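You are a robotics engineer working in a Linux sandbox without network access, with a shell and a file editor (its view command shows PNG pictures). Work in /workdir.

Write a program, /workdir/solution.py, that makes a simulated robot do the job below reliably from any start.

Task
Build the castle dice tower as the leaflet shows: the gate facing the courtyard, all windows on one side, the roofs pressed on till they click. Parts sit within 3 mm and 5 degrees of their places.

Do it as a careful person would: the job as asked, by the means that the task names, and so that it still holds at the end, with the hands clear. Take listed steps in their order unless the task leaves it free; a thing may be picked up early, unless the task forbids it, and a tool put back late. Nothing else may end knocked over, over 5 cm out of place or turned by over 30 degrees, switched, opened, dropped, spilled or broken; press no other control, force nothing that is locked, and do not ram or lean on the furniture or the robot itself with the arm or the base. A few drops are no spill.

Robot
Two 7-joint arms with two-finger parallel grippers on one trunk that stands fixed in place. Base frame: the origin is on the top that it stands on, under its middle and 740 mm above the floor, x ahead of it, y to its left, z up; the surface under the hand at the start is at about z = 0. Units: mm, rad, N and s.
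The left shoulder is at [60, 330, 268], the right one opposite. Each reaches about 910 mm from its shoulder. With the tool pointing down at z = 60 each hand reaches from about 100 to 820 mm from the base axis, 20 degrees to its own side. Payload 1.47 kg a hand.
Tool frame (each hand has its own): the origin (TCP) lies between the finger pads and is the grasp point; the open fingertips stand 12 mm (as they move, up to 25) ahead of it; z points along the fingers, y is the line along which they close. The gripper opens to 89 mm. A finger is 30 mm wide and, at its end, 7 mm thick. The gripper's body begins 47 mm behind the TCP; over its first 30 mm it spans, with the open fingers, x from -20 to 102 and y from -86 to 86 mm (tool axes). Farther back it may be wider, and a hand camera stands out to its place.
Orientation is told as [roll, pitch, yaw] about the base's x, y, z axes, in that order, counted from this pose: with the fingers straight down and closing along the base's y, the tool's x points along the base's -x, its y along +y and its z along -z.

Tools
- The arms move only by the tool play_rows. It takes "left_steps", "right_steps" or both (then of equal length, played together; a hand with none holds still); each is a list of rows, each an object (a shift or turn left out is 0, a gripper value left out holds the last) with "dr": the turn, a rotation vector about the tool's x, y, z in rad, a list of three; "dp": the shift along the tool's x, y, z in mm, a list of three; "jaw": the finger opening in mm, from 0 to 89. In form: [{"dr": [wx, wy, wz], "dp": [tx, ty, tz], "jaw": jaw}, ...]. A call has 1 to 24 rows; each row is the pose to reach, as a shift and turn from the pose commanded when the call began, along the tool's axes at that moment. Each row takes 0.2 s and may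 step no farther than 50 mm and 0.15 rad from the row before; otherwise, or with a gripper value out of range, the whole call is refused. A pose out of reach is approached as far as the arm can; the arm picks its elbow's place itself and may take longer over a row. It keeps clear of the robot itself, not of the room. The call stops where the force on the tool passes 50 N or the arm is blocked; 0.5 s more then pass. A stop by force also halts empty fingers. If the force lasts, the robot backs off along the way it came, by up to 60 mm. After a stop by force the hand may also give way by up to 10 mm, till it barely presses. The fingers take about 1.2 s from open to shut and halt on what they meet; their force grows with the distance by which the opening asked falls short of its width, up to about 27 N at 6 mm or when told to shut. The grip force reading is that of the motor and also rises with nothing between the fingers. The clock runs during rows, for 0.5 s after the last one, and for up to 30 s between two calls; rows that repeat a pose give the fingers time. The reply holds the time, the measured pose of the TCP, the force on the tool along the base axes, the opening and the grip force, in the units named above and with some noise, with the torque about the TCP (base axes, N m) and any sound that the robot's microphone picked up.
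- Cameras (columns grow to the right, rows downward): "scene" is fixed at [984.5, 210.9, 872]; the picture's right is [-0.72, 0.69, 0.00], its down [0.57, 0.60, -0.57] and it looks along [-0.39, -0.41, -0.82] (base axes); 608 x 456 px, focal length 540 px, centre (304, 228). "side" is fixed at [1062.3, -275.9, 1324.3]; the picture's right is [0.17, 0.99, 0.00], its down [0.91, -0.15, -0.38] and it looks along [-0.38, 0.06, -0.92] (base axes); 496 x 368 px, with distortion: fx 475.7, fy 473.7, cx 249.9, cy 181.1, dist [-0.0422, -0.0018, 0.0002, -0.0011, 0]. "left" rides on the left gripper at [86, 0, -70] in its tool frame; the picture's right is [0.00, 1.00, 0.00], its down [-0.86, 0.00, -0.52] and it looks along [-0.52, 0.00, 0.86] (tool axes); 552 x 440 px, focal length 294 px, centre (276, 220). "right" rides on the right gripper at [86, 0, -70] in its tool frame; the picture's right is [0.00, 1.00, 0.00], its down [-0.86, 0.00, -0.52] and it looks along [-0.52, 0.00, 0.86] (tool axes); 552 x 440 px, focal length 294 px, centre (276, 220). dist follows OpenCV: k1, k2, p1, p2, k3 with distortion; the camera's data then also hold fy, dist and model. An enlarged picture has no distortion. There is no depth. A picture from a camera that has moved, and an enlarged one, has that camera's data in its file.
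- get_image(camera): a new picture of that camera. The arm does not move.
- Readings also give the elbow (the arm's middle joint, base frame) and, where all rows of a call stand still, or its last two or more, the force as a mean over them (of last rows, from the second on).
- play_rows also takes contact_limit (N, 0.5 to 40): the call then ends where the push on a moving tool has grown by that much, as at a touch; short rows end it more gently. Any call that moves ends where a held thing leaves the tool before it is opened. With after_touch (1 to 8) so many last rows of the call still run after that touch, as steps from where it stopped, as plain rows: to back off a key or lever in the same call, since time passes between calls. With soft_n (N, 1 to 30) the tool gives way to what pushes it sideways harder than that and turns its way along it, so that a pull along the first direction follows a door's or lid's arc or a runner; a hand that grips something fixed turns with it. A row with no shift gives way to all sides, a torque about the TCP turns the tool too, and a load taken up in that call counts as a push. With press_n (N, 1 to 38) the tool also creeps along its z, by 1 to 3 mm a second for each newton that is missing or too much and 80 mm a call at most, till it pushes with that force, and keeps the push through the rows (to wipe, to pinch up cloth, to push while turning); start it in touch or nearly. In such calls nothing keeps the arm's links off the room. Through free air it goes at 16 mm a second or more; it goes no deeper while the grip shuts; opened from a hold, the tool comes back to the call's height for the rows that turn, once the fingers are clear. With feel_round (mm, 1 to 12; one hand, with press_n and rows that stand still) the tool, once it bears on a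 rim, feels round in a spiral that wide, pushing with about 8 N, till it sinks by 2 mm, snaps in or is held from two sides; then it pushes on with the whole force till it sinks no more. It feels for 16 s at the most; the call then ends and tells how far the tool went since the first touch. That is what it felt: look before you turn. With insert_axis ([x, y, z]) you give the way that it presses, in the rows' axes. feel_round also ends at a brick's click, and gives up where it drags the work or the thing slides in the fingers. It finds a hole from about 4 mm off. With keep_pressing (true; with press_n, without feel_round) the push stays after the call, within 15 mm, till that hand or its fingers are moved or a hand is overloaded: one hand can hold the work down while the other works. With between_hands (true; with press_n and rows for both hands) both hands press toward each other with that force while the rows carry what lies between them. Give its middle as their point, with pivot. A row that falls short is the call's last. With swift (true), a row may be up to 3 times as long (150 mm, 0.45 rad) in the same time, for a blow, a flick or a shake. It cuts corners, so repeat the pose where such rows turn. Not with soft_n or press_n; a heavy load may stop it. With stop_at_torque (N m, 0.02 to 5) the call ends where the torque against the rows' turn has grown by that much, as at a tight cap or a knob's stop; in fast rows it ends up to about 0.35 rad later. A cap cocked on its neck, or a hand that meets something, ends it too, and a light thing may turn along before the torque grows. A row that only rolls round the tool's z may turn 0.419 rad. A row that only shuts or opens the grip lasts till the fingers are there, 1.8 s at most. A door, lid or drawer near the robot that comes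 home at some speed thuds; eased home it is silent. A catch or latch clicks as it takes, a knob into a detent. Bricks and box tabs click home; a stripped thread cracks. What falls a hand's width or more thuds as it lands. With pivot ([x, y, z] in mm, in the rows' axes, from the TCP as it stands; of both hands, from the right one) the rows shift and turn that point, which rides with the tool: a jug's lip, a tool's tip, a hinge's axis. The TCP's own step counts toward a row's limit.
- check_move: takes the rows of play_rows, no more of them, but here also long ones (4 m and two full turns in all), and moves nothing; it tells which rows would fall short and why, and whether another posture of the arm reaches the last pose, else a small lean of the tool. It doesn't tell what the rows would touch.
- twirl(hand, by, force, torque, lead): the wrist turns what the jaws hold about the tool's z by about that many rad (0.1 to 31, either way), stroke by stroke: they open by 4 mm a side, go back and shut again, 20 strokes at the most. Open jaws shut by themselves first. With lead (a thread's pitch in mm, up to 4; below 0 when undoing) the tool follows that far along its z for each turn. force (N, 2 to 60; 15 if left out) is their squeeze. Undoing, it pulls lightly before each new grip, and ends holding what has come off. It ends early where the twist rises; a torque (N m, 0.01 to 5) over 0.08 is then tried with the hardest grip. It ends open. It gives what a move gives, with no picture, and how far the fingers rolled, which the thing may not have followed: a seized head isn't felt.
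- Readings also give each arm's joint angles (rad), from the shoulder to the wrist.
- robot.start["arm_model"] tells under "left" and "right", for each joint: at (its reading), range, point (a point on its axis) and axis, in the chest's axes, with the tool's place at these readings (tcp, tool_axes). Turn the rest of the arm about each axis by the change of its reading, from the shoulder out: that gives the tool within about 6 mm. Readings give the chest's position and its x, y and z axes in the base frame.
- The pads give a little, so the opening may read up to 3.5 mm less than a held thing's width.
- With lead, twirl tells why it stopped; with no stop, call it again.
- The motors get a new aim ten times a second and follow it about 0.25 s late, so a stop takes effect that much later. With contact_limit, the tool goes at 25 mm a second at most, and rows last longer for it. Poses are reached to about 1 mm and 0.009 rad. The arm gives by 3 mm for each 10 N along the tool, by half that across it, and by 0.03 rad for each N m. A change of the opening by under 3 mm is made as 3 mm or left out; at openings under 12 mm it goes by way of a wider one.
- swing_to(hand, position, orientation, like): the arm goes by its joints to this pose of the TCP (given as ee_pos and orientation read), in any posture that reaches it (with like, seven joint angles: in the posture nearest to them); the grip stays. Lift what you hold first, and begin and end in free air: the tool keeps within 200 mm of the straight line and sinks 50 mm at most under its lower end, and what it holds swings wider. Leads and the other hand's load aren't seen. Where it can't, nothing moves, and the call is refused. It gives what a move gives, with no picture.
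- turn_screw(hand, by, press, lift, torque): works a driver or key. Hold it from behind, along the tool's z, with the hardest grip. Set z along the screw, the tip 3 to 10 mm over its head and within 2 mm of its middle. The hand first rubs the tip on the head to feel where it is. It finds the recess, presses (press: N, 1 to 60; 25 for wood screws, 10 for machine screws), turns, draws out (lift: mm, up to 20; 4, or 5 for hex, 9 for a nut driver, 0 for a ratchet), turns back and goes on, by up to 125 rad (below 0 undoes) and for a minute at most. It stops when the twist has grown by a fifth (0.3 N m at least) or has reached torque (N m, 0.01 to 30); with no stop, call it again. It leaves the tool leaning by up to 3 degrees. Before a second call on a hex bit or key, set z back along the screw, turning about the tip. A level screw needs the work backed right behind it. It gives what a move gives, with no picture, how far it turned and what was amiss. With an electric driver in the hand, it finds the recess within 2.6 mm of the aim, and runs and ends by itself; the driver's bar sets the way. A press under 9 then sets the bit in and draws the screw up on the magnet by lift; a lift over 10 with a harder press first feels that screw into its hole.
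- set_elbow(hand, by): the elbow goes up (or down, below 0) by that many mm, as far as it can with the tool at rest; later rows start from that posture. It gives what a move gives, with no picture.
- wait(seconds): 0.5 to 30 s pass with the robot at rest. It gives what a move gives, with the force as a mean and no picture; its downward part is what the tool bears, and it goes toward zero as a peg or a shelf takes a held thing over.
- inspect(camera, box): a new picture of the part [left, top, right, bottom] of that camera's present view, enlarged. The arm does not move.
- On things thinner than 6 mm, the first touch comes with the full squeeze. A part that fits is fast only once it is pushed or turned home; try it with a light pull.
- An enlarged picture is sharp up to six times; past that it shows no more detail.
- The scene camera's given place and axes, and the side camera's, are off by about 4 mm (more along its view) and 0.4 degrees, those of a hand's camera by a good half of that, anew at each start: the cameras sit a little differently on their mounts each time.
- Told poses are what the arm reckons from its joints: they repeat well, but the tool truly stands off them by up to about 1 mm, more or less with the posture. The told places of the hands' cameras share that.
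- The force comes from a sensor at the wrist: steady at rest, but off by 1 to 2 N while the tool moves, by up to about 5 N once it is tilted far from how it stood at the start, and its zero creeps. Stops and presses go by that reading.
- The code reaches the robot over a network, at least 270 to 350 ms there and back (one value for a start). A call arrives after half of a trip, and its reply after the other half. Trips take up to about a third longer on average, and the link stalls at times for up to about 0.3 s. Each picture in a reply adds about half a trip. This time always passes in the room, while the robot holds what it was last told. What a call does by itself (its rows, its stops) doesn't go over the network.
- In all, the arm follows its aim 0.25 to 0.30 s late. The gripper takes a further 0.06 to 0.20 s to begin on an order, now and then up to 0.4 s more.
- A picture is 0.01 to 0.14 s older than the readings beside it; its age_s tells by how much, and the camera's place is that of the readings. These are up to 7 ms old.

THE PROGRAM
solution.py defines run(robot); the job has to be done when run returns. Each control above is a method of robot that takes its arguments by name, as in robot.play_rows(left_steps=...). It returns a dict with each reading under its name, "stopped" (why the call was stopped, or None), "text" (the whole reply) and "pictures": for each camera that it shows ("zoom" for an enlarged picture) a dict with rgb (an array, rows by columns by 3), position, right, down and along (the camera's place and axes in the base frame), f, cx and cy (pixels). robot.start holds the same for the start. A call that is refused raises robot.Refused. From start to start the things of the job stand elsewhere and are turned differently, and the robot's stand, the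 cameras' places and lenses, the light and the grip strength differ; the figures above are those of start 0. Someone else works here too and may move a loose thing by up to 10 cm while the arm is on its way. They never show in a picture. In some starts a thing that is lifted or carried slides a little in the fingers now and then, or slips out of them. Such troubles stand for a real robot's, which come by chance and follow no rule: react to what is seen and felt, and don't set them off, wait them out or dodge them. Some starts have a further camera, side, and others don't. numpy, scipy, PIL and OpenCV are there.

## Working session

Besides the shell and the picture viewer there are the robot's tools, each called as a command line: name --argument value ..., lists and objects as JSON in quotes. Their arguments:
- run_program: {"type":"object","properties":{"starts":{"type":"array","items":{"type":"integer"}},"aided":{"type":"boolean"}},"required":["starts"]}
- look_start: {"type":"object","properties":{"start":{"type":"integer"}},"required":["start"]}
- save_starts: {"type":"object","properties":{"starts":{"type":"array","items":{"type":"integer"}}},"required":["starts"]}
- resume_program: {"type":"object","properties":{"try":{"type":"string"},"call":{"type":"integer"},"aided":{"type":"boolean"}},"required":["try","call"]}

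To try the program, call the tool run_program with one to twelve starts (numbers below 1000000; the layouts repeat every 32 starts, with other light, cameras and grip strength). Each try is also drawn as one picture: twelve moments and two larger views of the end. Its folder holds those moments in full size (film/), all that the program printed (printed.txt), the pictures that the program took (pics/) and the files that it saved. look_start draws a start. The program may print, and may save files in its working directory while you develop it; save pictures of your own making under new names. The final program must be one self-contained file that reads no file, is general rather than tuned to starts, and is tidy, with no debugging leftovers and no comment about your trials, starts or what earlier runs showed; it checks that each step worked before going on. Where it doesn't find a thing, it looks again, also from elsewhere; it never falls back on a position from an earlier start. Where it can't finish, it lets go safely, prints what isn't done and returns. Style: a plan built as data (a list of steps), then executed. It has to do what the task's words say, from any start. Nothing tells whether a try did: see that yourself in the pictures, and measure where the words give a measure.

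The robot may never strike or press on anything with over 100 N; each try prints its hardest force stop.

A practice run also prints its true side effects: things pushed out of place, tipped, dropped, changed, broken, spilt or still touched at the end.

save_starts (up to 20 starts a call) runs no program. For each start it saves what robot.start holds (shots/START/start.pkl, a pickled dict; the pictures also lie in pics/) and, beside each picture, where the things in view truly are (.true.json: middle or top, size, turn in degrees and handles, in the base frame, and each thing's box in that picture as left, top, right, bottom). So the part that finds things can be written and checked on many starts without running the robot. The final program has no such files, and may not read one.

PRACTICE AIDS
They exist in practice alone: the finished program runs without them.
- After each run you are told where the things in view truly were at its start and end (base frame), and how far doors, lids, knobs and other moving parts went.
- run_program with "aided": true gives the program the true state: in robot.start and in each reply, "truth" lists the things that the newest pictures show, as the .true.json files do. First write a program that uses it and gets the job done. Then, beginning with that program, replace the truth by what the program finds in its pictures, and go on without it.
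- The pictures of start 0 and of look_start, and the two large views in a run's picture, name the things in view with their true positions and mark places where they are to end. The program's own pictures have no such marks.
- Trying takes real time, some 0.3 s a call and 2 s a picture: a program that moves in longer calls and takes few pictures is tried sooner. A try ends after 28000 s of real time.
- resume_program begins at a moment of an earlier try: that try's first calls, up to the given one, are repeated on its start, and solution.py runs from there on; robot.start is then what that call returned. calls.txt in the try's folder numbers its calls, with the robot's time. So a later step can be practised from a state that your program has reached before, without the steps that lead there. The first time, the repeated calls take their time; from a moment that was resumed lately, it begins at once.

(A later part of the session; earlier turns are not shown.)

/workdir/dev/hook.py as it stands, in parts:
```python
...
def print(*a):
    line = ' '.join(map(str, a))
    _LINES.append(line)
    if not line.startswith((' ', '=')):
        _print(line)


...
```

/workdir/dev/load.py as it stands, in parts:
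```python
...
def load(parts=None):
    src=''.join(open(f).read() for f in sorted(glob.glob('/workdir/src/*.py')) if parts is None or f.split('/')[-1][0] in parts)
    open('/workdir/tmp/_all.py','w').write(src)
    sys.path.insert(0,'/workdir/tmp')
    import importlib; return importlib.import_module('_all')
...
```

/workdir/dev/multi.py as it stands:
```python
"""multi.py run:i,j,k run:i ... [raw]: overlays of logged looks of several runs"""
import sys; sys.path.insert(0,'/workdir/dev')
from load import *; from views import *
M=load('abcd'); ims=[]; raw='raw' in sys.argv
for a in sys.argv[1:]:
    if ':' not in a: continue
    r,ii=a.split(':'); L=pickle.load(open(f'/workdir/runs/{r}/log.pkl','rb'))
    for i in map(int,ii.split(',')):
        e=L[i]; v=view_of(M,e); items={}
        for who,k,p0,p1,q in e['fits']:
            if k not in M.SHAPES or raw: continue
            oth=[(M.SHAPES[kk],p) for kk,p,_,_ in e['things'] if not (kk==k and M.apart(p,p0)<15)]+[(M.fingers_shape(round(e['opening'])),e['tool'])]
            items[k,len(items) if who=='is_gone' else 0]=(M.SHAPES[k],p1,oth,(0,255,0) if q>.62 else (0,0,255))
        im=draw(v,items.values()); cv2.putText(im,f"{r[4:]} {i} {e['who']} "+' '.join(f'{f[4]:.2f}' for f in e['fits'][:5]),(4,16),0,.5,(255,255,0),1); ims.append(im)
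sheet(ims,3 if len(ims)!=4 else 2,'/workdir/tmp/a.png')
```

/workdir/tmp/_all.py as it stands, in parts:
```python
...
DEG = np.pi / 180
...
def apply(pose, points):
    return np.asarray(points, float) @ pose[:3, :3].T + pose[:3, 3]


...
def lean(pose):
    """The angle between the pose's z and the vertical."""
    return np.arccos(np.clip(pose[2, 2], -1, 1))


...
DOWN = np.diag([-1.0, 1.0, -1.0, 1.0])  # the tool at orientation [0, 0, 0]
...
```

run_program --starts '[0]'

```text
start 0: the program ran to its end; ended at 107 s after 76 calls; force stops 0; side effects: none; picture: runs/021_start0/film.png
truly, at the start (base frame, mm): castle courtyard middle [556.0, -203.0, 7.0], turned 81.0 degrees; grey gatehouse middle [491.0, -430.0, 34.0], turned 92.0 degrees; beige storey middle [614.0, -546.0, 28.0], turned 92.0 degrees; purple storey middle [611.0, -426.0, 28.0], turned 92.0 degrees; battlement crown middle [494.0, -550.0, 24.0], turned 92.0 degrees; long rampart middle [650.0, 50.0, 21.0], turned 90.0 degrees; long rampart middle [595.0, 50.0, 21.0], turned 90.0 degrees; short rampart middle [650.0, 170.0, 21.0], turned 180.0 degrees; corner pillar middle [465.0, 0.0, 26.0], turned 90.0 degrees; red pennant middle [465.0, 125.0, 30.0], turned 90.0 degrees; corner pillar middle [465.0, 55.0, 26.0], turned 90.0 degrees; yellow pennant middle [465.0, 190.0, 30.0], turned 90.0 degrees; blue turret roof middle [533.0, 5.0, 17.0], turned 90.0 degrees; blue turret roof middle [511.0, 48.0, 11.0], turned -99.0 degrees; blue turret roof middle [542.0, 94.0, 11.0], turned -59.0 degrees; blue turret roof middle [533.0, 170.0, 17.0], turned 90.0 degrees
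truly, at the end (base frame, mm): castle courtyard middle [556.0, -203.0, 7.0], turned 81.0 degrees; grey gatehouse middle [491.0, -430.0, 34.0], turned 92.0 degrees; beige storey middle [614.0, -546.0, 28.0], turned 92.0 degrees; purple storey middle [611.0, -426.0, 28.0], turned 92.0 degrees; battlement crown middle [494.0, -550.0, 24.0], turned 92.0 degrees; long rampart middle [650.0, 50.0, 21.0], turned 90.0 degrees; long rampart middle [595.0, 50.0, 21.0], turned 90.0 degrees; short rampart middle [650.0, 170.0, 21.0], turned 180.0 degrees; corner pillar middle [465.0, 0.0, 26.0], turned 90.0 degrees; red pennant middle [465.0, 125.0, 30.0], turned 90.0 degrees; corner pillar middle [465.0, 55.0, 26.0], turned 90.0 degrees; yellow pennant middle [465.0, 190.0, 30.0], turned 90.0 degrees; blue turret roof middle [533.0, 5.0, 17.0], turned 90.0 degrees; blue turret roof middle [511.0, 48.0, 11.0], turned -99.0 degrees; blue turret roof middle [542.0, 94.0, 11.0], turned -59.0 degrees; blue turret roof middle [533.0, 170.0, 17.0], turned 90.0 degrees
    2.25 -0.    1.44 -0.56] -> [-0.58 -0.54  0.02  2.25  0.01  1.44 -0.57] [ 329.9 -500.1  330. ] 6.4
  L 1,225,0 [-0.17] REFUSED [ 1.17 -1.23  0.    3.22  0.    1.15  1.96] it found no way there; nothing moved
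     check every row is in reach
  L 1,135,0 [-0.17] REFUSED [ 1.17 -1.23  0.    3.22  0.    1.15  0.39] it found no way there; nothing moved
     check every row is in reach
  L 1,45,0 [-0.17] REFUSED [ 1.17 -1.23  0.    3.22  0.    1.15 -1.19] it found no way there; nothing moved
     check every row is in reach
  L 1,45,-15 [-0.06] ok [ 1.44 -0.94  0.    3.11 -0.23  1.14 -0.8 ] -> [ 1.43 -0.94  0.01  3.12 -0.22  1.13 -0.81] [123.5 181.5  99.5] 42.0
  L 1,45,15 [-0.22] REFUSED [ 0.81 -1.35  0.    3.27  0.28  1.23 -1.64] it found no way there; nothing moved
     check left hand would fall short: row 1 (row 1: the arm would meet the robot's body; short by 29.0 mm and 0.0 rad; another posture of the arm reaches the last pose)
  L 1,45,30 [-0.19] REFUSED [ 0.46 -1.15  0.    3.24  0.52  1.28 -2.11] it found no way there; nothing moved
     check left hand would fall short: row 1 (row 1: the arm would meet the robot's body; short by 28.0 mm and 0.0 rad; another posture of the arm reaches the last pose)
  L 1,45,-30 [0.07] ok [ 1.63 -0.61  0.    2.98 -0.36  1.2  -0.52] -> [ 1.6  -0.61  0.04  2.98 -0.35  1.2  -0.53] [123.2 180.9  99.7] 67.1
  L 1,225,30 [0.07] ok [ 1.63 -0.61  0.    2.98 -0.36  1.2   2.62] -> [ 1.61 -0.61  0.03  2.98 -0.35  1.2   2.62] [122.6 181.4  99.7] 77.5
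  L 1,225,-30 [-0.19] REFUSED [ 0.46 -1.16  0.    3.24  0.52  1.28  1.03] it found no way there; nothing moved
     check left hand would fall short: row 1 (row 1: the arm would meet the robot's body; short by 29.0 mm and 0.0 rad; another posture of the arm reaches the last pose)
  L 1,45,45 [-0.1] REFUSED [ 0.2  -0.75  0.    3.15  0.66  1.31 -2.52] it found no way there; nothing moved
     check left hand would fall short: row 1 (row 1: the arm would meet the robot's body; short by 13.0 mm and 0.0 rad; no clear posture reaches the last pose from here; it does with the tool turned by [-0.035, 0.227, -0.14] rad about the base axes)
  L 1,225,-45 [-0.1] REFUSED [ 0.2  -0.75  0.    3.15  0.66  1.31  0.62] it found no way there; nothing moved
     check left hand would fall short: row 1 (row 1: the arm would meet the robot's body; short by 14.0 mm and 0.0 rad; no clear posture reaches the last pose from here; it does with the tool turned by [0.14, 0.14, -0.192] rad about the base axes)
```

```bash
cd /workdir && cut -c1-420 runs/021_start0/printed.txt
```

```text
park ok [-0.56 -0.54  0.    2.25  0.    1.44 -0.56] -> [-0.58 -0.55  0.01  2.25  0.01  1.44 -0.57] [329.8 500.3 330.6] 3.2
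park ok [-0.56 -0.54  0.    2.25 -0.    1.44 -0.56] -> [-0.58 -0.54  0.02  2.25  0.01  1.44 -0.57] [ 329.9 -500.1  330. ] 6.4
  L 1,225,0 [-0.17] REFUSED [ 1.17 -1.23  0.    3.22  0.    1.15  1.96] it found no way there; nothing moved
     check every row is in reach
  L 1,135,0 [-0.17] REFUSED [ 1.17 -1.23  0.    3.22  0.    1.15  0.39] it found no way there; nothing moved
     check every row is in reach
  L 1,45,0 [-0.17] REFUSED [ 1.17 -1.23  0.    3.22  0.    1.15 -1.19] it found no way there; nothing moved
     check every row is in reach
  L 1,45,-15 [-0.06] ok [ 1.44 -0.94  0.    3.11 -0.23  1.14 -0.8 ] -> [ 1.43 -0.94  0.01  3.12 -0.22  1.13 -0.81] [123.5 181.5  99.5] 42.0
  L 1,45,15 [-0.22] REFUSED [ 0.81 -1.35  0.    3.27  0.28  1.23 -1.64] it found no way there; nothing moved
     check left hand would fall short: row 1 (row 1: the arm would meet the robot's body; short by 29.0 mm and 0.0 rad; another posture of the arm reaches the last pose)
  L 1,45,30 [-0.19] REFUSED [ 0.46 -1.15  0.    3.24  0.52  1.28 -2.11] it found no way there; nothing moved
     check left hand would fall short: row 1 (row 1: the arm would meet the robot's body; short by 28.0 mm and 0.0 rad; another posture of the arm reaches the last pose)
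  L 1,45,-30 [0.07] ok [ 1.63 -0.61  0.    2.98 -0.36  1.2  -0.52] -> [ 1.6  -0.61  0.04  2.98 -0.35  1.2  -0.53] [123.2 180.9  99.7] 67.1
  L 1,225,30 [0.07] ok [ 1.63 -0.61  0.    2.98 -0.36  1.2   2.62] -> [ 1.61 -0.61  0.03  2.98 -0.35  1.2   2.62] [122.6 181.4  99.7] 77.5
  L 1,225,-30 [-0.19] REFUSED [ 0.46 -1.16  0.    3.24  0.52  1.28  1.03] it found no way there; nothing moved
     check left hand would fall short: row 1 (row 1: the arm would meet the robot's body; short by 29.0 mm and 0.0 rad; another posture of the arm reaches the last pose)
  L 1,45,45 [-0.1] REFUSED [ 0.2  -0.75  0.    3.15  0.66  1.31 -2.52] it found no way there; nothing moved
     check left hand would fall short: row 1 (row 1: the arm would meet the robot's body; short by 13.0 mm and 0.0 rad; no clear posture reaches the last pose from here; it does with the tool turned by [-0.035, 0.227, -0.14] rad about the base axes)
  L 1,225,-45 [-0.1] REFUSED [ 0.2  -0.75  0.    3.15  0.66  1.31  0.62] it found no way there; nothing moved
     check left hand would fall short: row 1 (row 1: the arm would meet the robot's body; short by 14.0 mm and 0.0 rad; no clear posture reaches the last pose from here; it does with the tool turned by [0.14, 0.14, -0.192] rad about the base axes)
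```

```bash
cd /workdir && for r in 36 49 57; do echo == $r; grep -n -B12 -A3 "slipped\|left the tool\|thud" runs/017_start$r/dev.txt | cut -c1-220 | head -40; done; for r in 63 34 39 33 46; do echo == $r; grep -A9 "== short" runs/017_start$r/dev.txt | grep -v "^      \|look" | cut -c1-200; done
```

```text
== 36
190-== short rampart  right c0.3 tilt 0>0 w4.5 from [457.55  12.29   4.  ] h30.0 l0.0 to [ 592.66 -284.32    7.59] h-175.7 l0.1 (0s)
191-    #96 t231 r play_ jaw<approach n1  p[ 330.2 -500.   329.9] F[0.  0.  0.2] o16.3  
192-    #97 t234 l swing move<park n1  p[329.1 500.6 330.3] F[ 0.3  0.  -0.4] o12.0  
193-    #98 t237 r swing move<travel n1  p[457.9  11.8 101.5] F[0.  0.1 0.1] o16.3  
194-    #100 look 25 sight
195-      sight short rampart q0.87 d[ 1.31 -0.86 -0.3 ] r[-0.26 -0.09  0.13]
196-      search short rampart 1s 0.87@459,12 0.43@453,9 0.25@430,32L 0.20@448,-1 0.22@461,-22L 0.16@444,11
197-      seen short rampart [459.11  12.19   3.7 ] h30.1 l0.3
198-    #101 t242 r play_ take<fetch n3  p[458.7  12.4  86.7] F[-0.1 -0.1  0. ] o16.3  
199-    #102 t246 r play_ take<fetch n12 {'contact_limit': 5} p[458.9  12.3  46.7] F[-0.2  0.  -0.1] o16.3  
200-    #103 t247 r play_ jaw<take n1  p[458.9  12.3  46.8] F[-0.1  0.1 -0.1] o4.8  
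201-    #104 t249 r play_ take<fetch n4  p[458.5  12.2 102.1] F[ 0.1  0.1 -0.1] o4.8  
202:    #105 t251 r swing move<travel n1  p[ 584.6 -234.1  130.1] F[-0.1 -1.4 -1. ] o0.0  stopped (right hand): the held thing left the tool; the commanded pose is now the measured
203:fetch: the short rampart slipped out of the fingers
204-    #106 t253 r swing move<travel n1  p[ 642.5 -189.9  285.6] F[-0.1 -0.1  0.1] o0.0  
205-    #107 t255 r play_ jaw<hover_over n1  p[ 642.4 -189.9  285.4] F[-0.2  0.  -0.1] o88.8  
206-    #109 look 26 check
== 49
174-   snapshot 88
175-== short rampart  right c0.3 tilt 0>0 w4.5 from [456.9   11.76   4.  ] h90.0 l0.0 to [ 644.57 -219.92    7.93] h-111.8 l0.1 (0s)
176-    #89 t209 r play_ jaw<approach n1  p[ 329.5 -500.2  329.9] F[ 0.4  0.  -0.1] o16.3  
177-    #90 t211 l swing move<park n1  p[329.4 500.4 330.6] F[0.2 0.1 0. ] o12.2  
178-    #91 t215 r swing move<travel n1  p[456.9  10.8 102.3] F[ 0.4 -0.1 -0.1] o16.3  
179-    #93 look 24 sight
180-      sight short rampart q0.79 d[ 1.71  0.05 -0.75] r[-0.17 -0.05  0.92]
181-      search short rampart 1s 0.81@457,14 0.49@456,32 0.20@451,-4 0.23@426,-12L 0.22@426,-2L 0.17@452,3
182-      seen short rampart [456.86  13.47   3.25] h90.9 l0.2
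183-    #94 t220 r play_ take<fetch n3  p[456.9  15.4  86. ] F[ 0.3 -0.2  0.3] o16.3  
184-    #95 t223 r play_ take<fetch n13 {'contact_limit': 5} p[456.3  12.9  46. ] F[ 0.5 -0.2  0.1] o16.3  
185-    #96 t224 r play_ jaw<take n1  p[456.5  13.1  46.2] F[0.4 0.2 0.4] o4.8  
186:    #97 t226 r play_ take<fetch n4  p[457.   12.4 100.6] F[ 0.5 -0.1  0.3] o0.0  stopped in row 4 (right hand): the held thing left the tool; the commanded pose is now the
187:fetch: the short rampart slipped out of the fingers
188-    #98 t228 r swing move<travel n1  p[ 624.4 -174.5  284.5] F[ 0.3 -0.1 -0.3] o0.0  
189-    #99 t230 r play_ jaw<hover_over n1  p[ 624.6 -175.   285.2] F[ 0.6 -0.1 -0.1] o89.0  
190-    #101 look 25 check
== 57
199-      follow courtyard q0.97 d[ 0.12 -0.09  0.1 ] r[ 0.   -0.    0.02]
200-      confirm pillar q0.74 d[-0.18  0.03 -0.14] r[-0.25 -0.24 -0.09]
201-   snapshot 88
202-== short rampart  right c0.0 tilt 0>0 w4.5 from [275.48 303.05   2.73] h132.8 l0.2 to [553.11  12.77   7.57] h-85.0 l0.1 (0s)
203-    #89 t210 r play_ jaw<approach n1  p[555.8 -23.8 114.3] F[-0.3  0.5  0.3] o16.0  
204-    #90 t212 r swing move<travel n1  p[276.  303.  100.6] F[0.1 0.9 0.8] o16.0  
205-    #92 look 32 sight
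206-      sight short rampart q0.90 d[ 0.83 -0.33  0.87] r[-0.09 -0.13 -0.11]
207-      seen short rampart [275.16 303.88   3.6 ] h132.7 l0.1
208-    #93 t216 r play_ take<fetch n3  p[275.4 304.3  86.3] F[0.  0.8 0.3] o16.0  
209-    #94 t219 r play_ take<fetch n12 {'contact_limit': 5} p[275.3 304.7  45.9] F[-0.3  0.8  0.5] o16.0  
210-    #95 t221 r play_ jaw<take n1  p[275.2 304.7  45.9] F[-0.3  0.9  0.6] o4.8  
211:    #96 t222 r play_ take<fetch n4  p[275.7 304.7 101.8] F[-0.1  0.6  0.6] o0.0  stopped in row 4 (right hand): the held thing left the tool; the commanded pose is now the
212:fetch: the short rampart slipped out of the fingers
213-    #97 t225 r swing move<travel n1  p[516.7  41.8 285.1] F[0.  0.8 0.7] o0.0  
214-    #98 t228 r play_ jaw<hover_over n1  p[516.6  42.3 284.9] F[-0.3  1.   0.4] o88.8  
215-    #100 look 33 check
== 63
== short rampart  left c0.0 tilt 0>0 w4.5 from [650.15 183.71   3.85] h93.2 l0.0 to [ 551.72 -115.      7.82] h11.9 l0.1 (0s)
    #62 t141 l play_ jaw<approach n1  p[ 585.4 -105.9  114.9] F[-0.2  0.1 -0.2] o16.3  
    #63 t144 l swing move<travel n1  p[650.3 182.3 101. ] F[-0.2  0.  -0.4] o16.3  
    #66 t148 l play_ take<fetch n3  p[651.6 184.7  86.6] F[-0.1  0.  -0.5] o16.3  
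    #67 t152 l play_ take<fetch n13 {'contact_limit': 5} p[650.8 184.1  46.4] F[-0.3  0.  -0.2] o16.3  
    #68 t153 l play_ jaw<take n1  p[650.8 184.1  46.5] F[-0.2  0.  -0.3] o4.9  
    #69 t155 l play_ take<fetch n4  p[651.  183.6 101.3] F[-0.3 -0.1 -0.4] o4.9  
== 34
== short rampart  left c0.0 tilt 0>0 w4.5 from [649.79 169.36   3.93] h89.8 l0.0 to [ 445.37 -133.4     7.92] h65.3 l0.1 (0s)
    #67 t148 l play_ jaw<approach n1  p[460.3 -98.6 115. ] F[-0.4  0.2 -0.1] o16.3  
    #68 t150 l swing move<travel n1  p[649.8 167.3 101.2] F[-0.1  0.  -0.2] o16.3  
    #71 t154 l play_ take<fetch n3  p[649.8 171.3  86.9] F[-0.2 -0.2 -0.2] o16.3  
    #72 t158 l play_ take<fetch n13 {'contact_limit': 5} p[649.8 169.4  46.9] F[-0.1  0.1 -0.1] o16.3  
    #73 t160 l play_ jaw<take n1  p[649.9 169.4  47. ] F[-0.1  0.2  0. ] o4.8  
    #74 t161 l play_ take<fetch n4  p[649.3 168.8 101.4] F[ 0.1  0.1 -0.3] o4.8  
== 39
== short rampart  left c0.7 tilt 7>7 w4.5 from [649.69 169.57   3.91] h89.9 l0.4 to [ 608.16 -133.66    8.43] h-55.0 l0.0 (0s)
    #69 t165 l play_ jaw<approach n1  p[329.8 499.6 329.4] F[ 0.   0.2 -0.4] o16.3  
    #70 t168 r swing move<park n1  p[ 330.  -500.2  330.1] F[-0.2  0.1 -0.5] o28.2  
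    #71 t172 l swing move<travel n1  p[649.9 167.1 100.5] F[ 0.   0.2 -0.3] o16.3  
    #74 t176 l play_ take<fetch n3  p[649.9 167.7  86. ] F[ 0.   0.2 -0.2] o16.3  
    #75 t180 l play_ take<fetch n13 {'contact_limit': 5} p[650.5 167.8  46.2] F[ 0.   0.3 -0.2] o16.3  
== 33
== short rampart  right c0.3 tilt 8>8 w4.5 from [277.19 296.57   3.43] h130.1 l0.2 to [488.76  33.28   7.74] h160.6 l0.1 (0s)
    #81 t192 r play_ jaw<approach n1  p[455.2  44.7 116.7] F[-0.1  0.  -0.2] o16.4  
    #82 t196 r swing move<travel n1  p[278.1 295.3 100.4] F[ 0.  -0.2 -0.1] o16.4  
    #85 t199 r play_ take<fetch n3  p[278.1 295.4  86.6] F[-0.1  0.   0.1] o16.4  
    #86 t202 r play_ take<fetch n13 {'contact_limit': 5} p[280.  295.2  46.7] F[-0.3 -0.1  0.1] o16.4  
    #87 t204 r play_ jaw<take n1  p[279.8 295.1  46.5] F[-0.5 -0.4  0. ] o4.9  
    #88 t206 r play_ take<fetch n4  p[280.  295.4 102.1] F[-0.1  0.  -0.3] o4.9  
== 46
== short rampart  right c0.3 tilt 7>7 w4.5 from [268.73 296.1    4.  ] h135.9 l0.0 to [493.43 -25.43   8.08] h141.2 l0.1 (0s)
    #69 t167 r play_ jaw<approach n1  p[464.3  -3.3 120.8] F[-0.2 -0.4 -0.2] o16.4  
    #70 t172 r swing move<travel n1  p[270.4 294.3 100.9] F[-0.2 -0.5  0. ] o16.4  
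    #73 t175 r play_ take<fetch n3  p[270.8 295.   87.3] F[ 0.  -0.3  0.2] o16.4  
    #74 t179 r play_ take<fetch n13 {'contact_limit': 5} p[271.3 295.5  46.4] F[-0.2 -0.4  0.3] o16.4  
    #75 t180 r play_ jaw<take n1  p[271.2 295.4  46.3] F[-0.6 -0.8  0.3] o4.7  
    #76 t182 r play_ take<fetch n4  p[271.4 295.5 102.4] F[ 0.  -0.4  0. ] o4.7  
```

```bash
cd /workdir && cat > tmp/j2.py <<'E'
import sys,re; sys.path.insert(0,'dev')
from load import *
M=load('abcde'); globals().update({k:v for k,v in vars(M).items() if not k.startswith('__')})
np.set_printoptions(precision=2,suppress=True,linewidth=200)
for run in sys.argv[1:]:
    L=pickle.load(open(f'runs/{run}/log.pkl','rb'))
    print(run)
    for i,e in enumerate(L):
        if lean(e['tool']@DOWN)>.45 and e['who'] in('sight','mouth_seen','confirm'):
            ray=e['pose'][:3,3]-apply(e['tool'],(0,0,25))
            print(' ',i,e['who'],e['side'],f"tilt {lean(e['tool']@DOWN)/DEG:.0f} elev {np.arcsin(ray[2]/norm(ray))/DEG:.0f} z {e['tool'][2,3]:.0f}",[(f[0][:4],f[1][:5],round(f[4],2)) for f in e['fits']])
E
OMP_NUM_THREADS=1 python tmp/j2.py 017_start63 017_start34 017_start39 017_start33 017_start46 2>&1 | cut -c1-170
```

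```text
017_start63
  40 sight right tilt 49 elev 83 z 86 [('sigh', 'roof', np.float64(0.94)), ('note', 'roof', 1)]
  41 mouth_seen right tilt 67 elev -19 z 249 [('meas', 'roof', 0.88), ('foll', 'crown', 0.77)]
  42 mouth_seen right tilt 68 elev -20 z 208 [('meas', 'roof', 0.84), ('foll', 'crown', 0.89)]
  43 confirm right tilt 68 elev -20 z 250 [('foll', 'crown', 0.86), ('conf', 'roof', 0.96)]
  44 sight left tilt 49 elev 82 z 86 [('sigh', 'roof', np.float64(0.93)), ('note', 'roof', 1)]
  45 mouth_seen left tilt 67 elev -18 z 250 [('meas', 'roof', 0.87), ('foll', 'crown', 0.52)]
  46 mouth_seen left tilt 67 elev -18 z 208 [('meas', 'roof', 0.86), ('foll', 'crown', 0.35)]
  48 mouth_seen left tilt 67 elev -18 z 248 [('meas', 'roof', 0.87), ('foll', 'crown', 0.63)]
  49 mouth_seen left tilt 67 elev -18 z 206 [('meas', 'roof', 0.87), ('foll', 'crown', 0.84)]
  50 confirm left tilt 67 elev -18 z 248 [('foll', 'crown', 0.73), ('conf', 'roof', 0.98)]
017_start34
  44 sight left tilt 42 elev 90 z 88 [('sigh', 'roof', np.float64(0.93)), ('note', 'roof', 1)]
  45 mouth_seen left tilt 76 elev -28 z 246 [('meas', 'roof', 0.86), ('foll', 'crown', 0.37)]
  47 mouth_seen left tilt 75 elev -27 z 246 [('meas', 'roof', 0.85), ('foll', 'crown', 0.36)]
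  52 sight left tilt 42 elev 90 z 87 [('sigh', 'roof', np.float64(0.93)), ('note', 'roof', 1)]
  53 mouth_seen left tilt 76 elev -28 z 245 [('meas', 'roof', 0.85), ('foll', 'crown', 0.69)]
  54 mouth_seen left tilt 75 elev -27 z 204 [('meas', 'roof', 0.84), ('foll', 'crown', 0.89)]
  55 confirm left tilt 75 elev -27 z 242 [('foll', 'crown', 0.78), ('conf', 'roof', 0.89)]
017_start39
  42 sight left tilt 42 elev 90 z 87 [('sigh', 'roof', np.float64(0.86)), ('note', 'roof', 1)]
  43 mouth_seen left tilt 74 elev -26 z 248 [('meas', 'roof', 0.79), ('foll', 'crown', 0.0)]
  45 mouth_seen left tilt 74 elev -26 z 247 [('meas', 'roof', 0.81), ('foll', 'crown', 0.0)]
  47 mouth_seen left tilt 74 elev -26 z 246 [('meas', 'roof', 0.79), ('foll', 'crown', 0.0)]
  51 sight left tilt 49 elev 83 z 86 [('sigh', 'roof', np.float64(0.9)), ('note', 'roof', 1)]
  52 mouth_seen left tilt 67 elev -19 z 248 [('meas', 'roof', 0.72), ('foll', 'crown', 0.6)]
  53 mouth_seen left tilt 67 elev -19 z 207 [('meas', 'roof', 0.72), ('foll', 'crown', 0.77)]
  54 confirm left tilt 68 elev -19 z 244 [('foll', 'crown', 0.71), ('conf', 'roof', 0.85)]
017_start33
  47 sight right tilt 27 elev 22 z 90 [('sigh', 'roof', np.float64(0.81)), ('note', 'roof', 1)]
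  48 mouth_seen right tilt 90 elev 41 z 241 [('meas', 'roof', 0.84), ('foll', 'crown', 0.89)]
  49 mouth_seen right tilt 89 elev 42 z 199 [('meas', 'roof', 0.83), ('foll', 'crown', 0.92)]
  50 confirm right tilt 89 elev 42 z 241 [('foll', 'crown', 0.9), ('conf', 'roof', 0.9)]
017_start46
  43 sight right tilt 57 elev 76 z 84 [('sigh', 'roof', np.float64(0.89)), ('note', 'roof', 1)]
  44 mouth_seen right tilt 60 elev -13 z 249 [('meas', 'roof', 0.8), ('foll', 'crown', 0.78)]
  45 mouth_seen right tilt 61 elev -13 z 206 [('meas', 'roof', 0.73), ('foll', 'crown', 0.8)]
  46 confirm right tilt 60 elev -13 z 249 [('foll', 'crown', 0.73), ('conf', 'roof', 0.87)]
  47 sight right tilt 27 elev 75 z 91 [('sigh', 'roof', np.float64(0.84)), ('note', 'roof', 1)]
  48 mouth_seen right tilt 90 elev -43 z 241 [('meas', 'roof', 0.77), ('foll', 'crown', 0.81)]
  49 mouth_seen right tilt 89 elev -42 z 199 [('meas', 'roof', 0.74), ('foll', 'crown', 0.84)]
  50 confirm right tilt 89 elev -42 z 241 [('foll', 'crown', 0.72), ('conf', 'roof', 0.82)]
```

```bash
cd /workdir && OMP_NUM_THREADS=1 python dev/multi.py 017_start39:43,52,53 017_start34:45,53 017_start63:45,46,49 017_start46:48
```

```text
(no output)
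```

View /workdir/tmp/a.png

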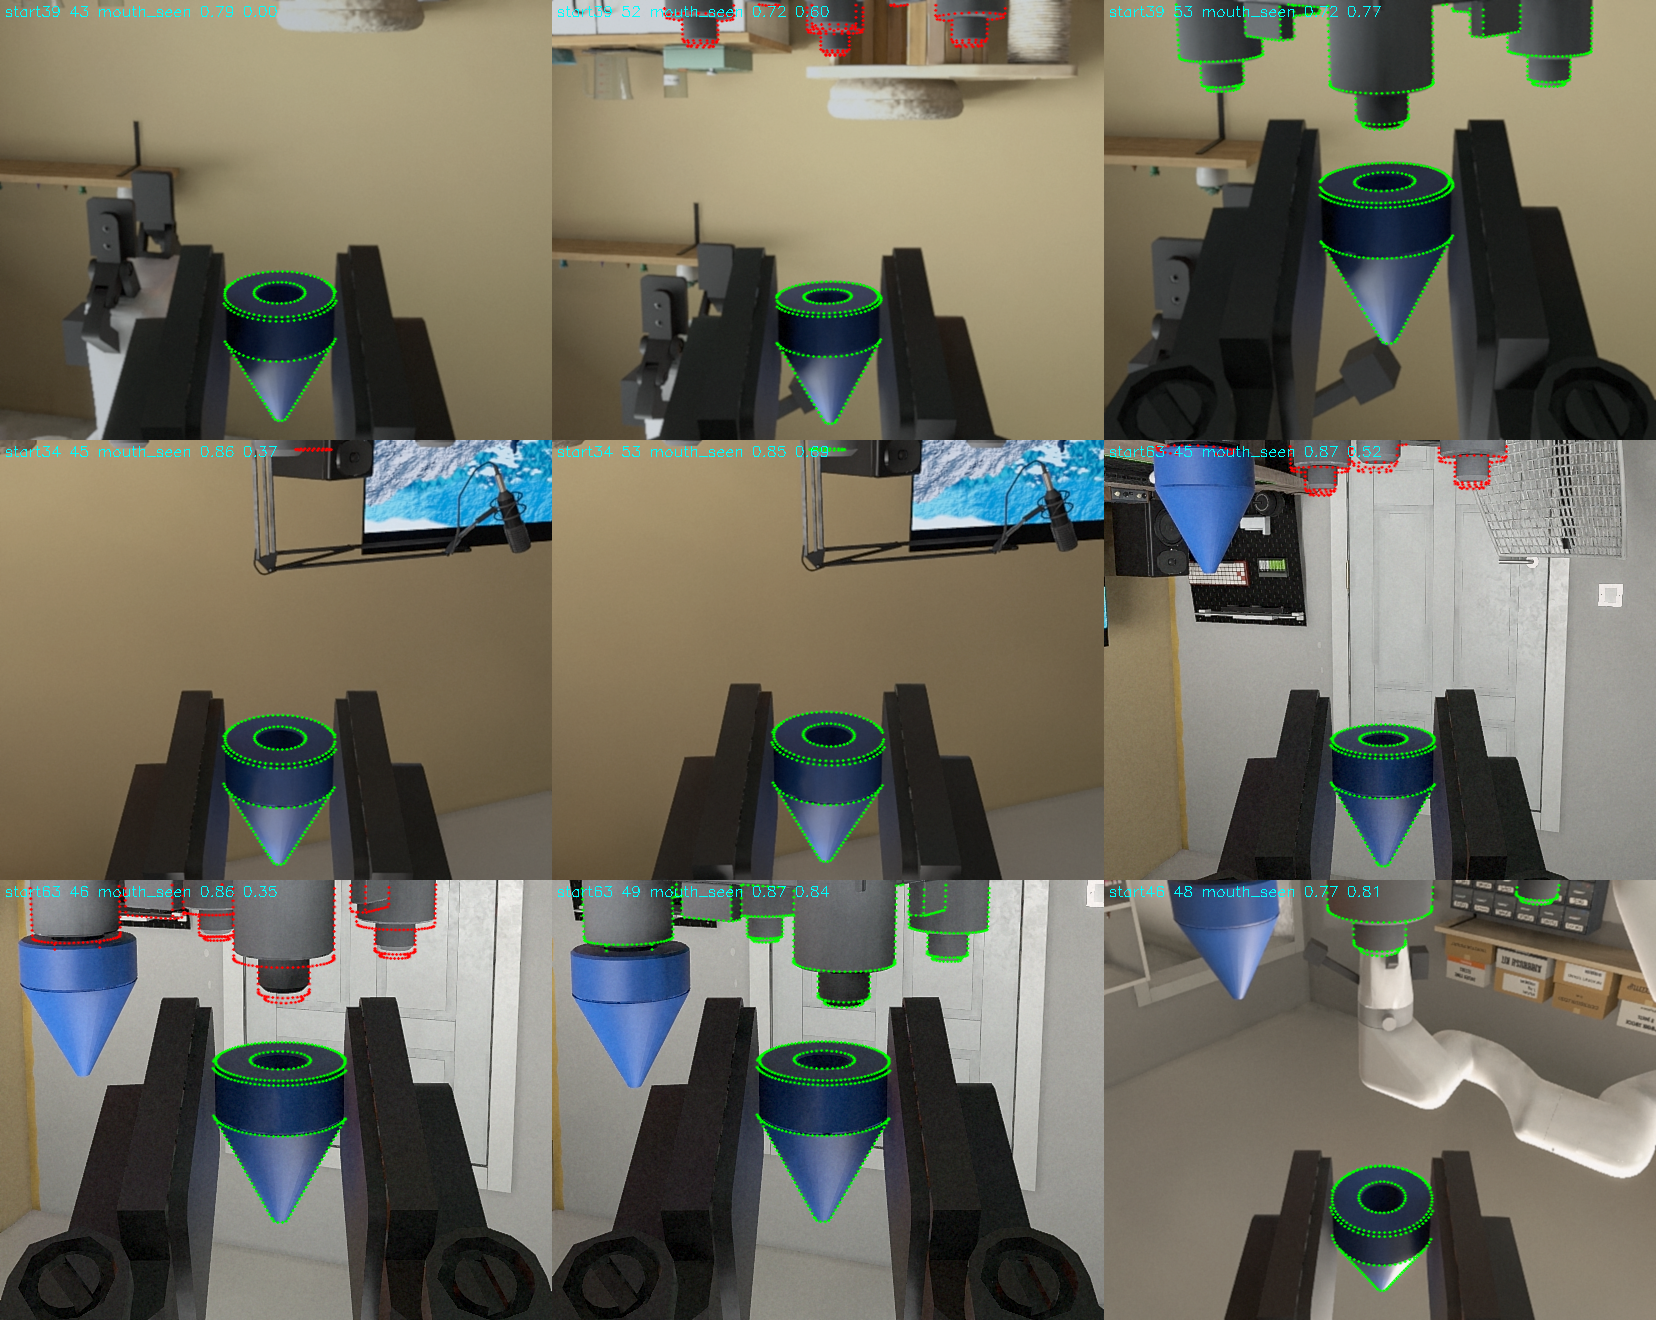

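```bash
cd /workdir && OMP_NUM_THREADS=1 python - <<'E'
import pickle
for r in (36,49,57):
    L=pickle.load(open(f'runs/017_start{r}/log.pkl','rb'))
    print(r,[(i,e['who'],e['n']) for i,e in enumerate(L) if e['n']>97][:16])
E
sed -n 212,262p runs/017_start57/dev.txt | cut -c1-200; grep -A3 "^=\|RELAY" runs/017_start57/dev.txt | grep "^=" 
```

```text
36 [(25, 'sight', 100), (26, 'check', 109), (27, 'overview', 112), (28, 'take_stock', 113), (29, 'check', 116), (30, 'overview', 119), (31, 'check', 122), (32, 'overview', 125), (33, 'check', 128), (34, 'overview', 131), (35, 'check', 134), (36, 'overview', 137), (37, 'check', 140), (38, 'overview', 143), (39, 'check', 146), (40, 'overview', 149)]
49 [(25, 'check', 101), (26, 'is_gone', 102), (27, 'overview', 105), (28, 'take_stock', 106), (29, 'check', 109), (30, 'is_gone', 110), (31, 'overview', 113), (32, 'take_stock', 114), (33, 'check', 117), (34, 'is_gone', 118), (35, 'overview', 121), (36, 'take_stock', 122), (37, 'check', 125), (38, 'is_gone', 126), (39, 'overview', 129), (40, 'take_stock', 130)]
57 [(33, 'check', 100), (34, 'overview', 104), (35, 'take_stock', 105), (36, 'take_stock', 106), (37, 'take_stock', 107), (38, 'overview', 110), (39, 'take_stock', 111), (40, 'overview', 115), (41, 'take_stock', 116), (42, 'take_stock', 117), (43, 'take_stock', 118), (44, 'overview', 122), (45, 'is_gone', 123), (46, 'is_gone', 124), (47, 'take_stock', 125), (48, 'take_stock', 126)]
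fetch: the short rampart slipped out of the fingers
    #97 t225 r swing move<travel n1  p[516.7  41.8 285.1] F[0.  0.8 0.7] o0.0  
    #98 t228 r play_ jaw<hover_over n1  p[516.6  42.3 284.9] F[-0.3  1.   0.4] o88.8  
    #100 look 33 check
      follow courtyard q0.98 d[-0.16  0.24  0.12] r[-0.    0.   -0.01]
      is_gone pillar q0.77 d[0.   0.06 0.77] r[ 0.02 -0.01 -0.06]
      is_gone pillar q0.76 d[-0.06 -0.06  0.4 ] r[ 0.05  0.05 -0.  ]
   snapshot 100
    #101 t233 r swing move<park n1  p[ 330.6 -500.1  330.1] F[0.  0.8 0. ] o88.8  
    #102 t235 l swing move<travel n1  p[332.3 296.7 285. ] F[ 0.  -0.5 -0.1] o88.8  
    #104 look 34 overview
      is_gone white tray q0.93 d[-0.98 -1.3   0.43] r[-0.02 -0.07  0.13]
      is_gone long rampart q0.80 d[-0.2  -0.31 -0.21] r[ 0.01 -0.01  0.38]
      is_gone long rampart q0.87 d[ 0.02 -0.53 -0.71] r[-0.   -0.01 -0.07]
      is_gone roof q0.82 d[ 0.42 -0.35  0.12] r[-0.65  0.01 -0.33]
      is_gone roof q0.63 d[ 0.5  -0.41 -0.32] r[-0.    0.01  0.  ]
      is_gone roof q0.79 d[ 0.16 -0.01  0.46] r[-1.61 -0.07 -0.81]
      is_gone red pennant q0.70 d[0.14 0.62 0.04] r[ 0.55  0.2  -1.38]
      is_gone yellow pennant q0.97 d[-0.54 -0.12  0.43] r[0.   2.26 0.52]
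      search short rampart 3s 0.56@255,313L 0.53@294,353L 0.52@254,314L 0.46@286,305 0.50@277,340L 0.46@257,358L
    #105 look 35 take_stock
      take_stock short rampart q0.46 d[ 0.93 -1.21 -0.63] r[ 0.   -0.72  0.02]
      search short rampart 1s 0.44@253,317L 0.40@253,314L 0.31@267,349 0.35@294,353L 0.33@256,356L 0.33@291,319L
    #106 look 36 take_stock
      take_stock short rampart q0.32 d[-0.64  1.55 -0.53] r[-0.06  3.62 -0.05]
      search short rampart 1s 0.46@254,313L 0.45@254,313L 0.29@267,349 0.34@247,320L 0.32@271,345L 0.32@293,320L
    #107 look 37 take_stock
      take_stock short rampart q0.47 d[-0.6  -1.08 -0.43] r[-0.    1.23  0.06]
      search short rampart 1s 0.43@253,317L 0.38@255,313L 0.31@267,349 0.35@292,320L 0.33@294,353L 0.29@257,358L
    #108 t248 l swing move<travel n1  p[517.4 -28.  284.8] F[-0.1 -0.4 -0.2] o88.8  
    #110 look 38 overview
      is_gone courtyard q0.94 d[-0.28 -1.48  0.73] r[-0.02  0.05  0.05]
      search short rampart 2s 0.47@664,30L 0.45@674,20L 0.43@645,49L 0.40@657,37L 0.39@666,61L 0.34@634,59L
    #111 look 39 take_stock
      take_stock short rampart q0.25 d[-0.48  0.1   0.02] r[-0.02  0.43 -0.01]
      search short rampart 2s 0.27@670,24L 0.21@659,35L 0.20@652,42L 0.17@692,34L 0.17@666,60L 0.17@690,36L
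    #112 t257 l swing move<park n1  p[331.3 499.3 330.6] F[-0.3 -0.3 -0.4] o88.8  
    #113 t260 r swing move<travel n1  p[ 654.3 -243.7  291.2] F[-0.1  0.   0.1] o88.8  
    #115 look 40 overview
      is_gone orange tray q1.00 d[0.06 0.3  0.18] r[ 0.07 -0.06  0.01]
      is_gone purple storey q0.84 d[ 0.23 -0.11  0.63] r[-0.02  0.09  0.  ]
      is_gone beige storey q0.90 d[ 0.6  -0.03  0.56] r[-0.   -0.06 -0.05]
      is_gone gatehouse q0.96 d[ 0.01 -0.45 -0.01] r[0.04 0.06 0.12]
      is_gone crown q0.78 d[-0.19  0.5   0.48] r[ 0.01 -0.04  0.07]
      search short rampart 4s 1.00@734,-227 1.00@732,-257 0.62@725,-250 0.59@750,-212 0.51@748,-274 0.52@787,-90L
    #116 look 41 take_stock
      take_stock short rampart q0.34 d[-0.39 -0.17  0.29] r[-0.13  0.24  0.02]
      search short rampart 1s 0.35@773,-76L 0.34@766,-69L 0.33@763,-66L 0.28@786,-57L 0.26@805,-76L 0.24@787,-57L
    #117 look 42 take_stock
      take_stock short rampart q0.32 d[ 0.61 -0.88  0.5 ] r[-0.17 -0.03 -0.02]
      search short rampart 2s 0.34@762,-65L 0.31@767,-69L 0.26@755,-58L 0.25@786,-57L 0.24@794,-65L 0.23@787,-57L
== pillar  right c0.3 tilt 0>0 w20 from [216.53  93.17   2.84] h42.2 l0.5 to [549.95  47.62   8.22] h-174.8 l0.1 (0s)
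== pillar  right c0.0 tilt 0>0 w20 from [254.18  52.84   3.52] h42.2 l0.3 to [555.93 -23.07   7.49] h-174.9 l0.1 (0s)
== short rampart  right c0.0 tilt 0>0 w4.5 from [275.48 303.05   2.73] h132.8 l0.2 to [553.11  12.77   7.57] h-85.0 l0.1 (0s)
```

```bash
cd /workdir && OMP_NUM_THREADS=1 python dev/multi.py 017_start57:34,35 017_start49:27,28 017_start36:27,28 raw; grep "^==\|!!\|^[a-z]" runs/017_start57/dev.txt | head -8 | cut -c1-150
```

```text
== pillar  right c0.3 tilt 0>0 w20 from [216.53  93.17   2.84] h42.2 l0.5 to [549.95  47.62   8.22] h-174.8 l0.1 (0s)
== pillar  right c0.0 tilt 0>0 w20 from [254.18  52.84   3.52] h42.2 l0.3 to [555.93 -23.07   7.49] h-174.9 l0.1 (0s)
== short rampart  right c0.0 tilt 0>0 w4.5 from [275.48 303.05   2.73] h132.8 l0.2 to [553.11  12.77   7.57] h-85.0 l0.1 (0s)
fetch: the short rampart slipped out of the fingers
fetch: the short rampart cannot be found
fetch: no grip brings the short rampart to its place
fetch: the short rampart cannot be found
fetch: the short rampart cannot be found
```

View /workdir/tmp/a.png

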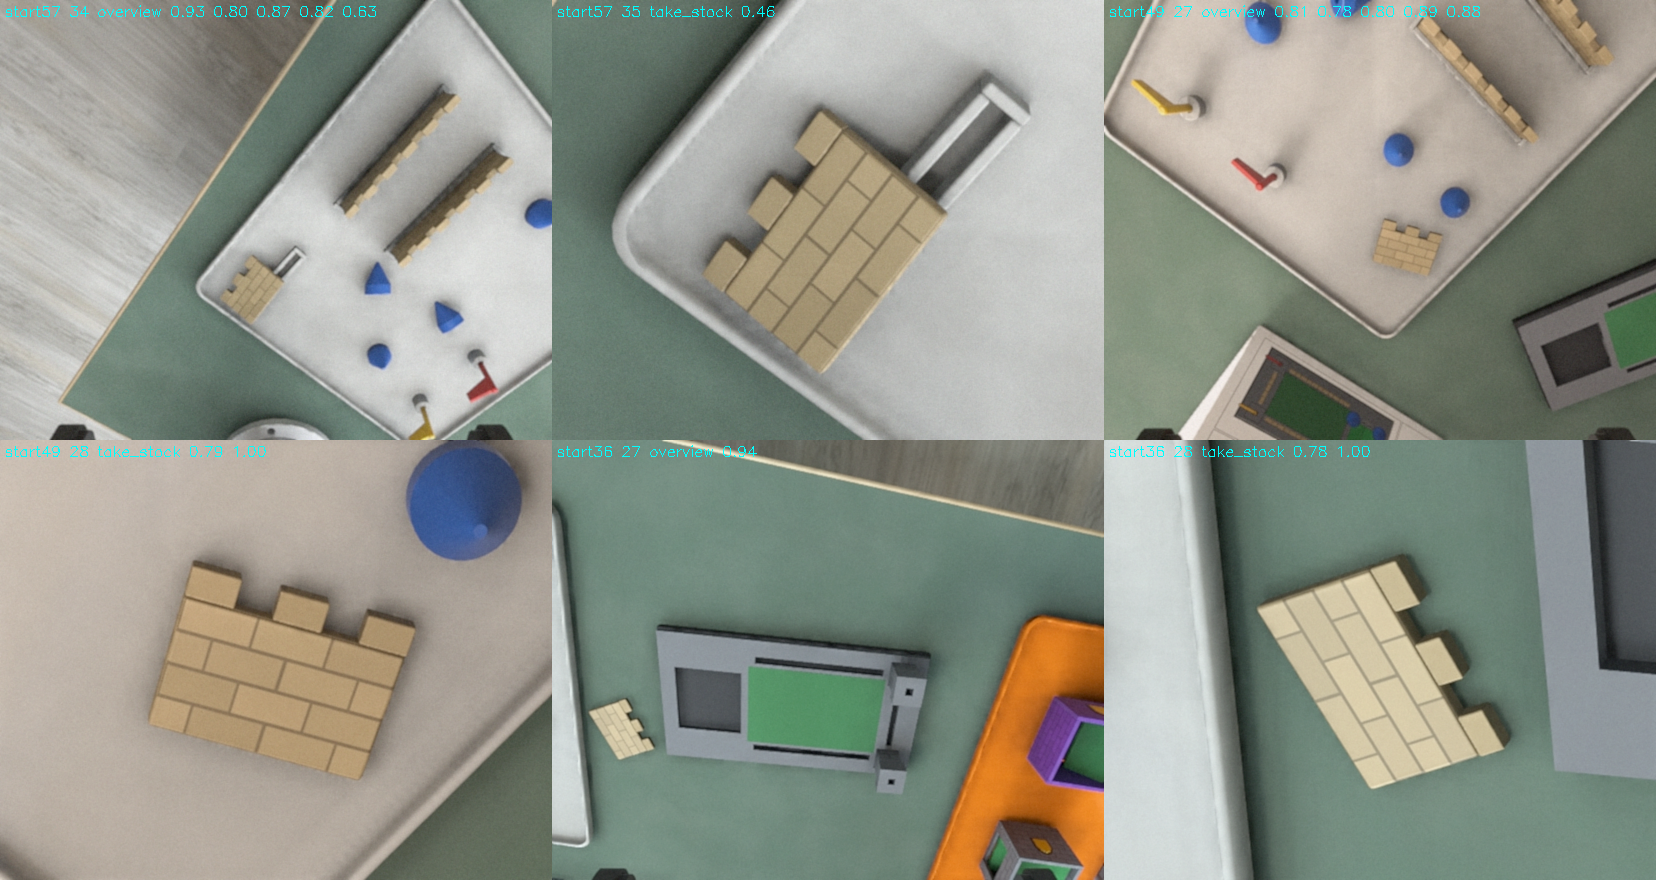

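```bash
cd /workdir && python - <<'E'
import re,glob
import numpy as np
for f in sorted(glob.glob('runs/01[2-7]*/dev.txt')):
    cur=None;t=0;n=0;out=[]
    for l in open(f):
        m=re.match(r'\s+#(\d+) t(\d+)',l)
        if m: t=int(m[2])
        if l.startswith('=='): cur=l[3:16]; 
        if 'jaw<take' in l and 'o' in l: n+=1
        m=re.match(r'\s+holds d\[(.*?)\] r\[(.*?)\]',l)
        if m:
            d=np.array(m[1].split(),float); r=np.array(m[2].split(),float)
            if np.linalg.norm(d)>2.5 or np.linalg.norm(r)>5: out.append(f'{cur} n{n} t{t} d{d} r{r}')
        if 'slipped' in l: out.append(f'DROP {cur} n{n} t{t}')
    print(f[5:16],'end',t,out)
E
```

```text
014_start0/ end 1570 []
014_start26 end 1844 []
015_start0/ end 958 []
016_start0/ end 900 []
017_start33 end 675 []
017_start34 end 872 ['purple storey n8 t377 d[-0.77  0.93 -9.34] r[ 1.03  0.95 -0.3 ]']
017_start36 end 332 ['DROP short rampart n4 t251']
017_start39 end 947 []
017_start46 end 909 ['pillar  right n2 t141 d[ 1.1  -0.38 -5.2 ] r[-0.42 -0.21  0.11]']
017_start49 end 328 ['DROP short rampart n4 t226']
017_start57 end 946 ['DROP short rampart n3 t222']
017_start63 end 868 ['long rampart  n5 t241 d[ 0.22 -0.32 -4.04] r[-0.08 -0.71  0.61]', 'crown  right  n9 t397 d[ 0.17  0.01 -4.25] r[ 0.35  0.13 -0.13]', 'red pennant   n15 t780 d[-3.85  0.16  2.59] r[-0.02  6.04 -1.03]']
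```

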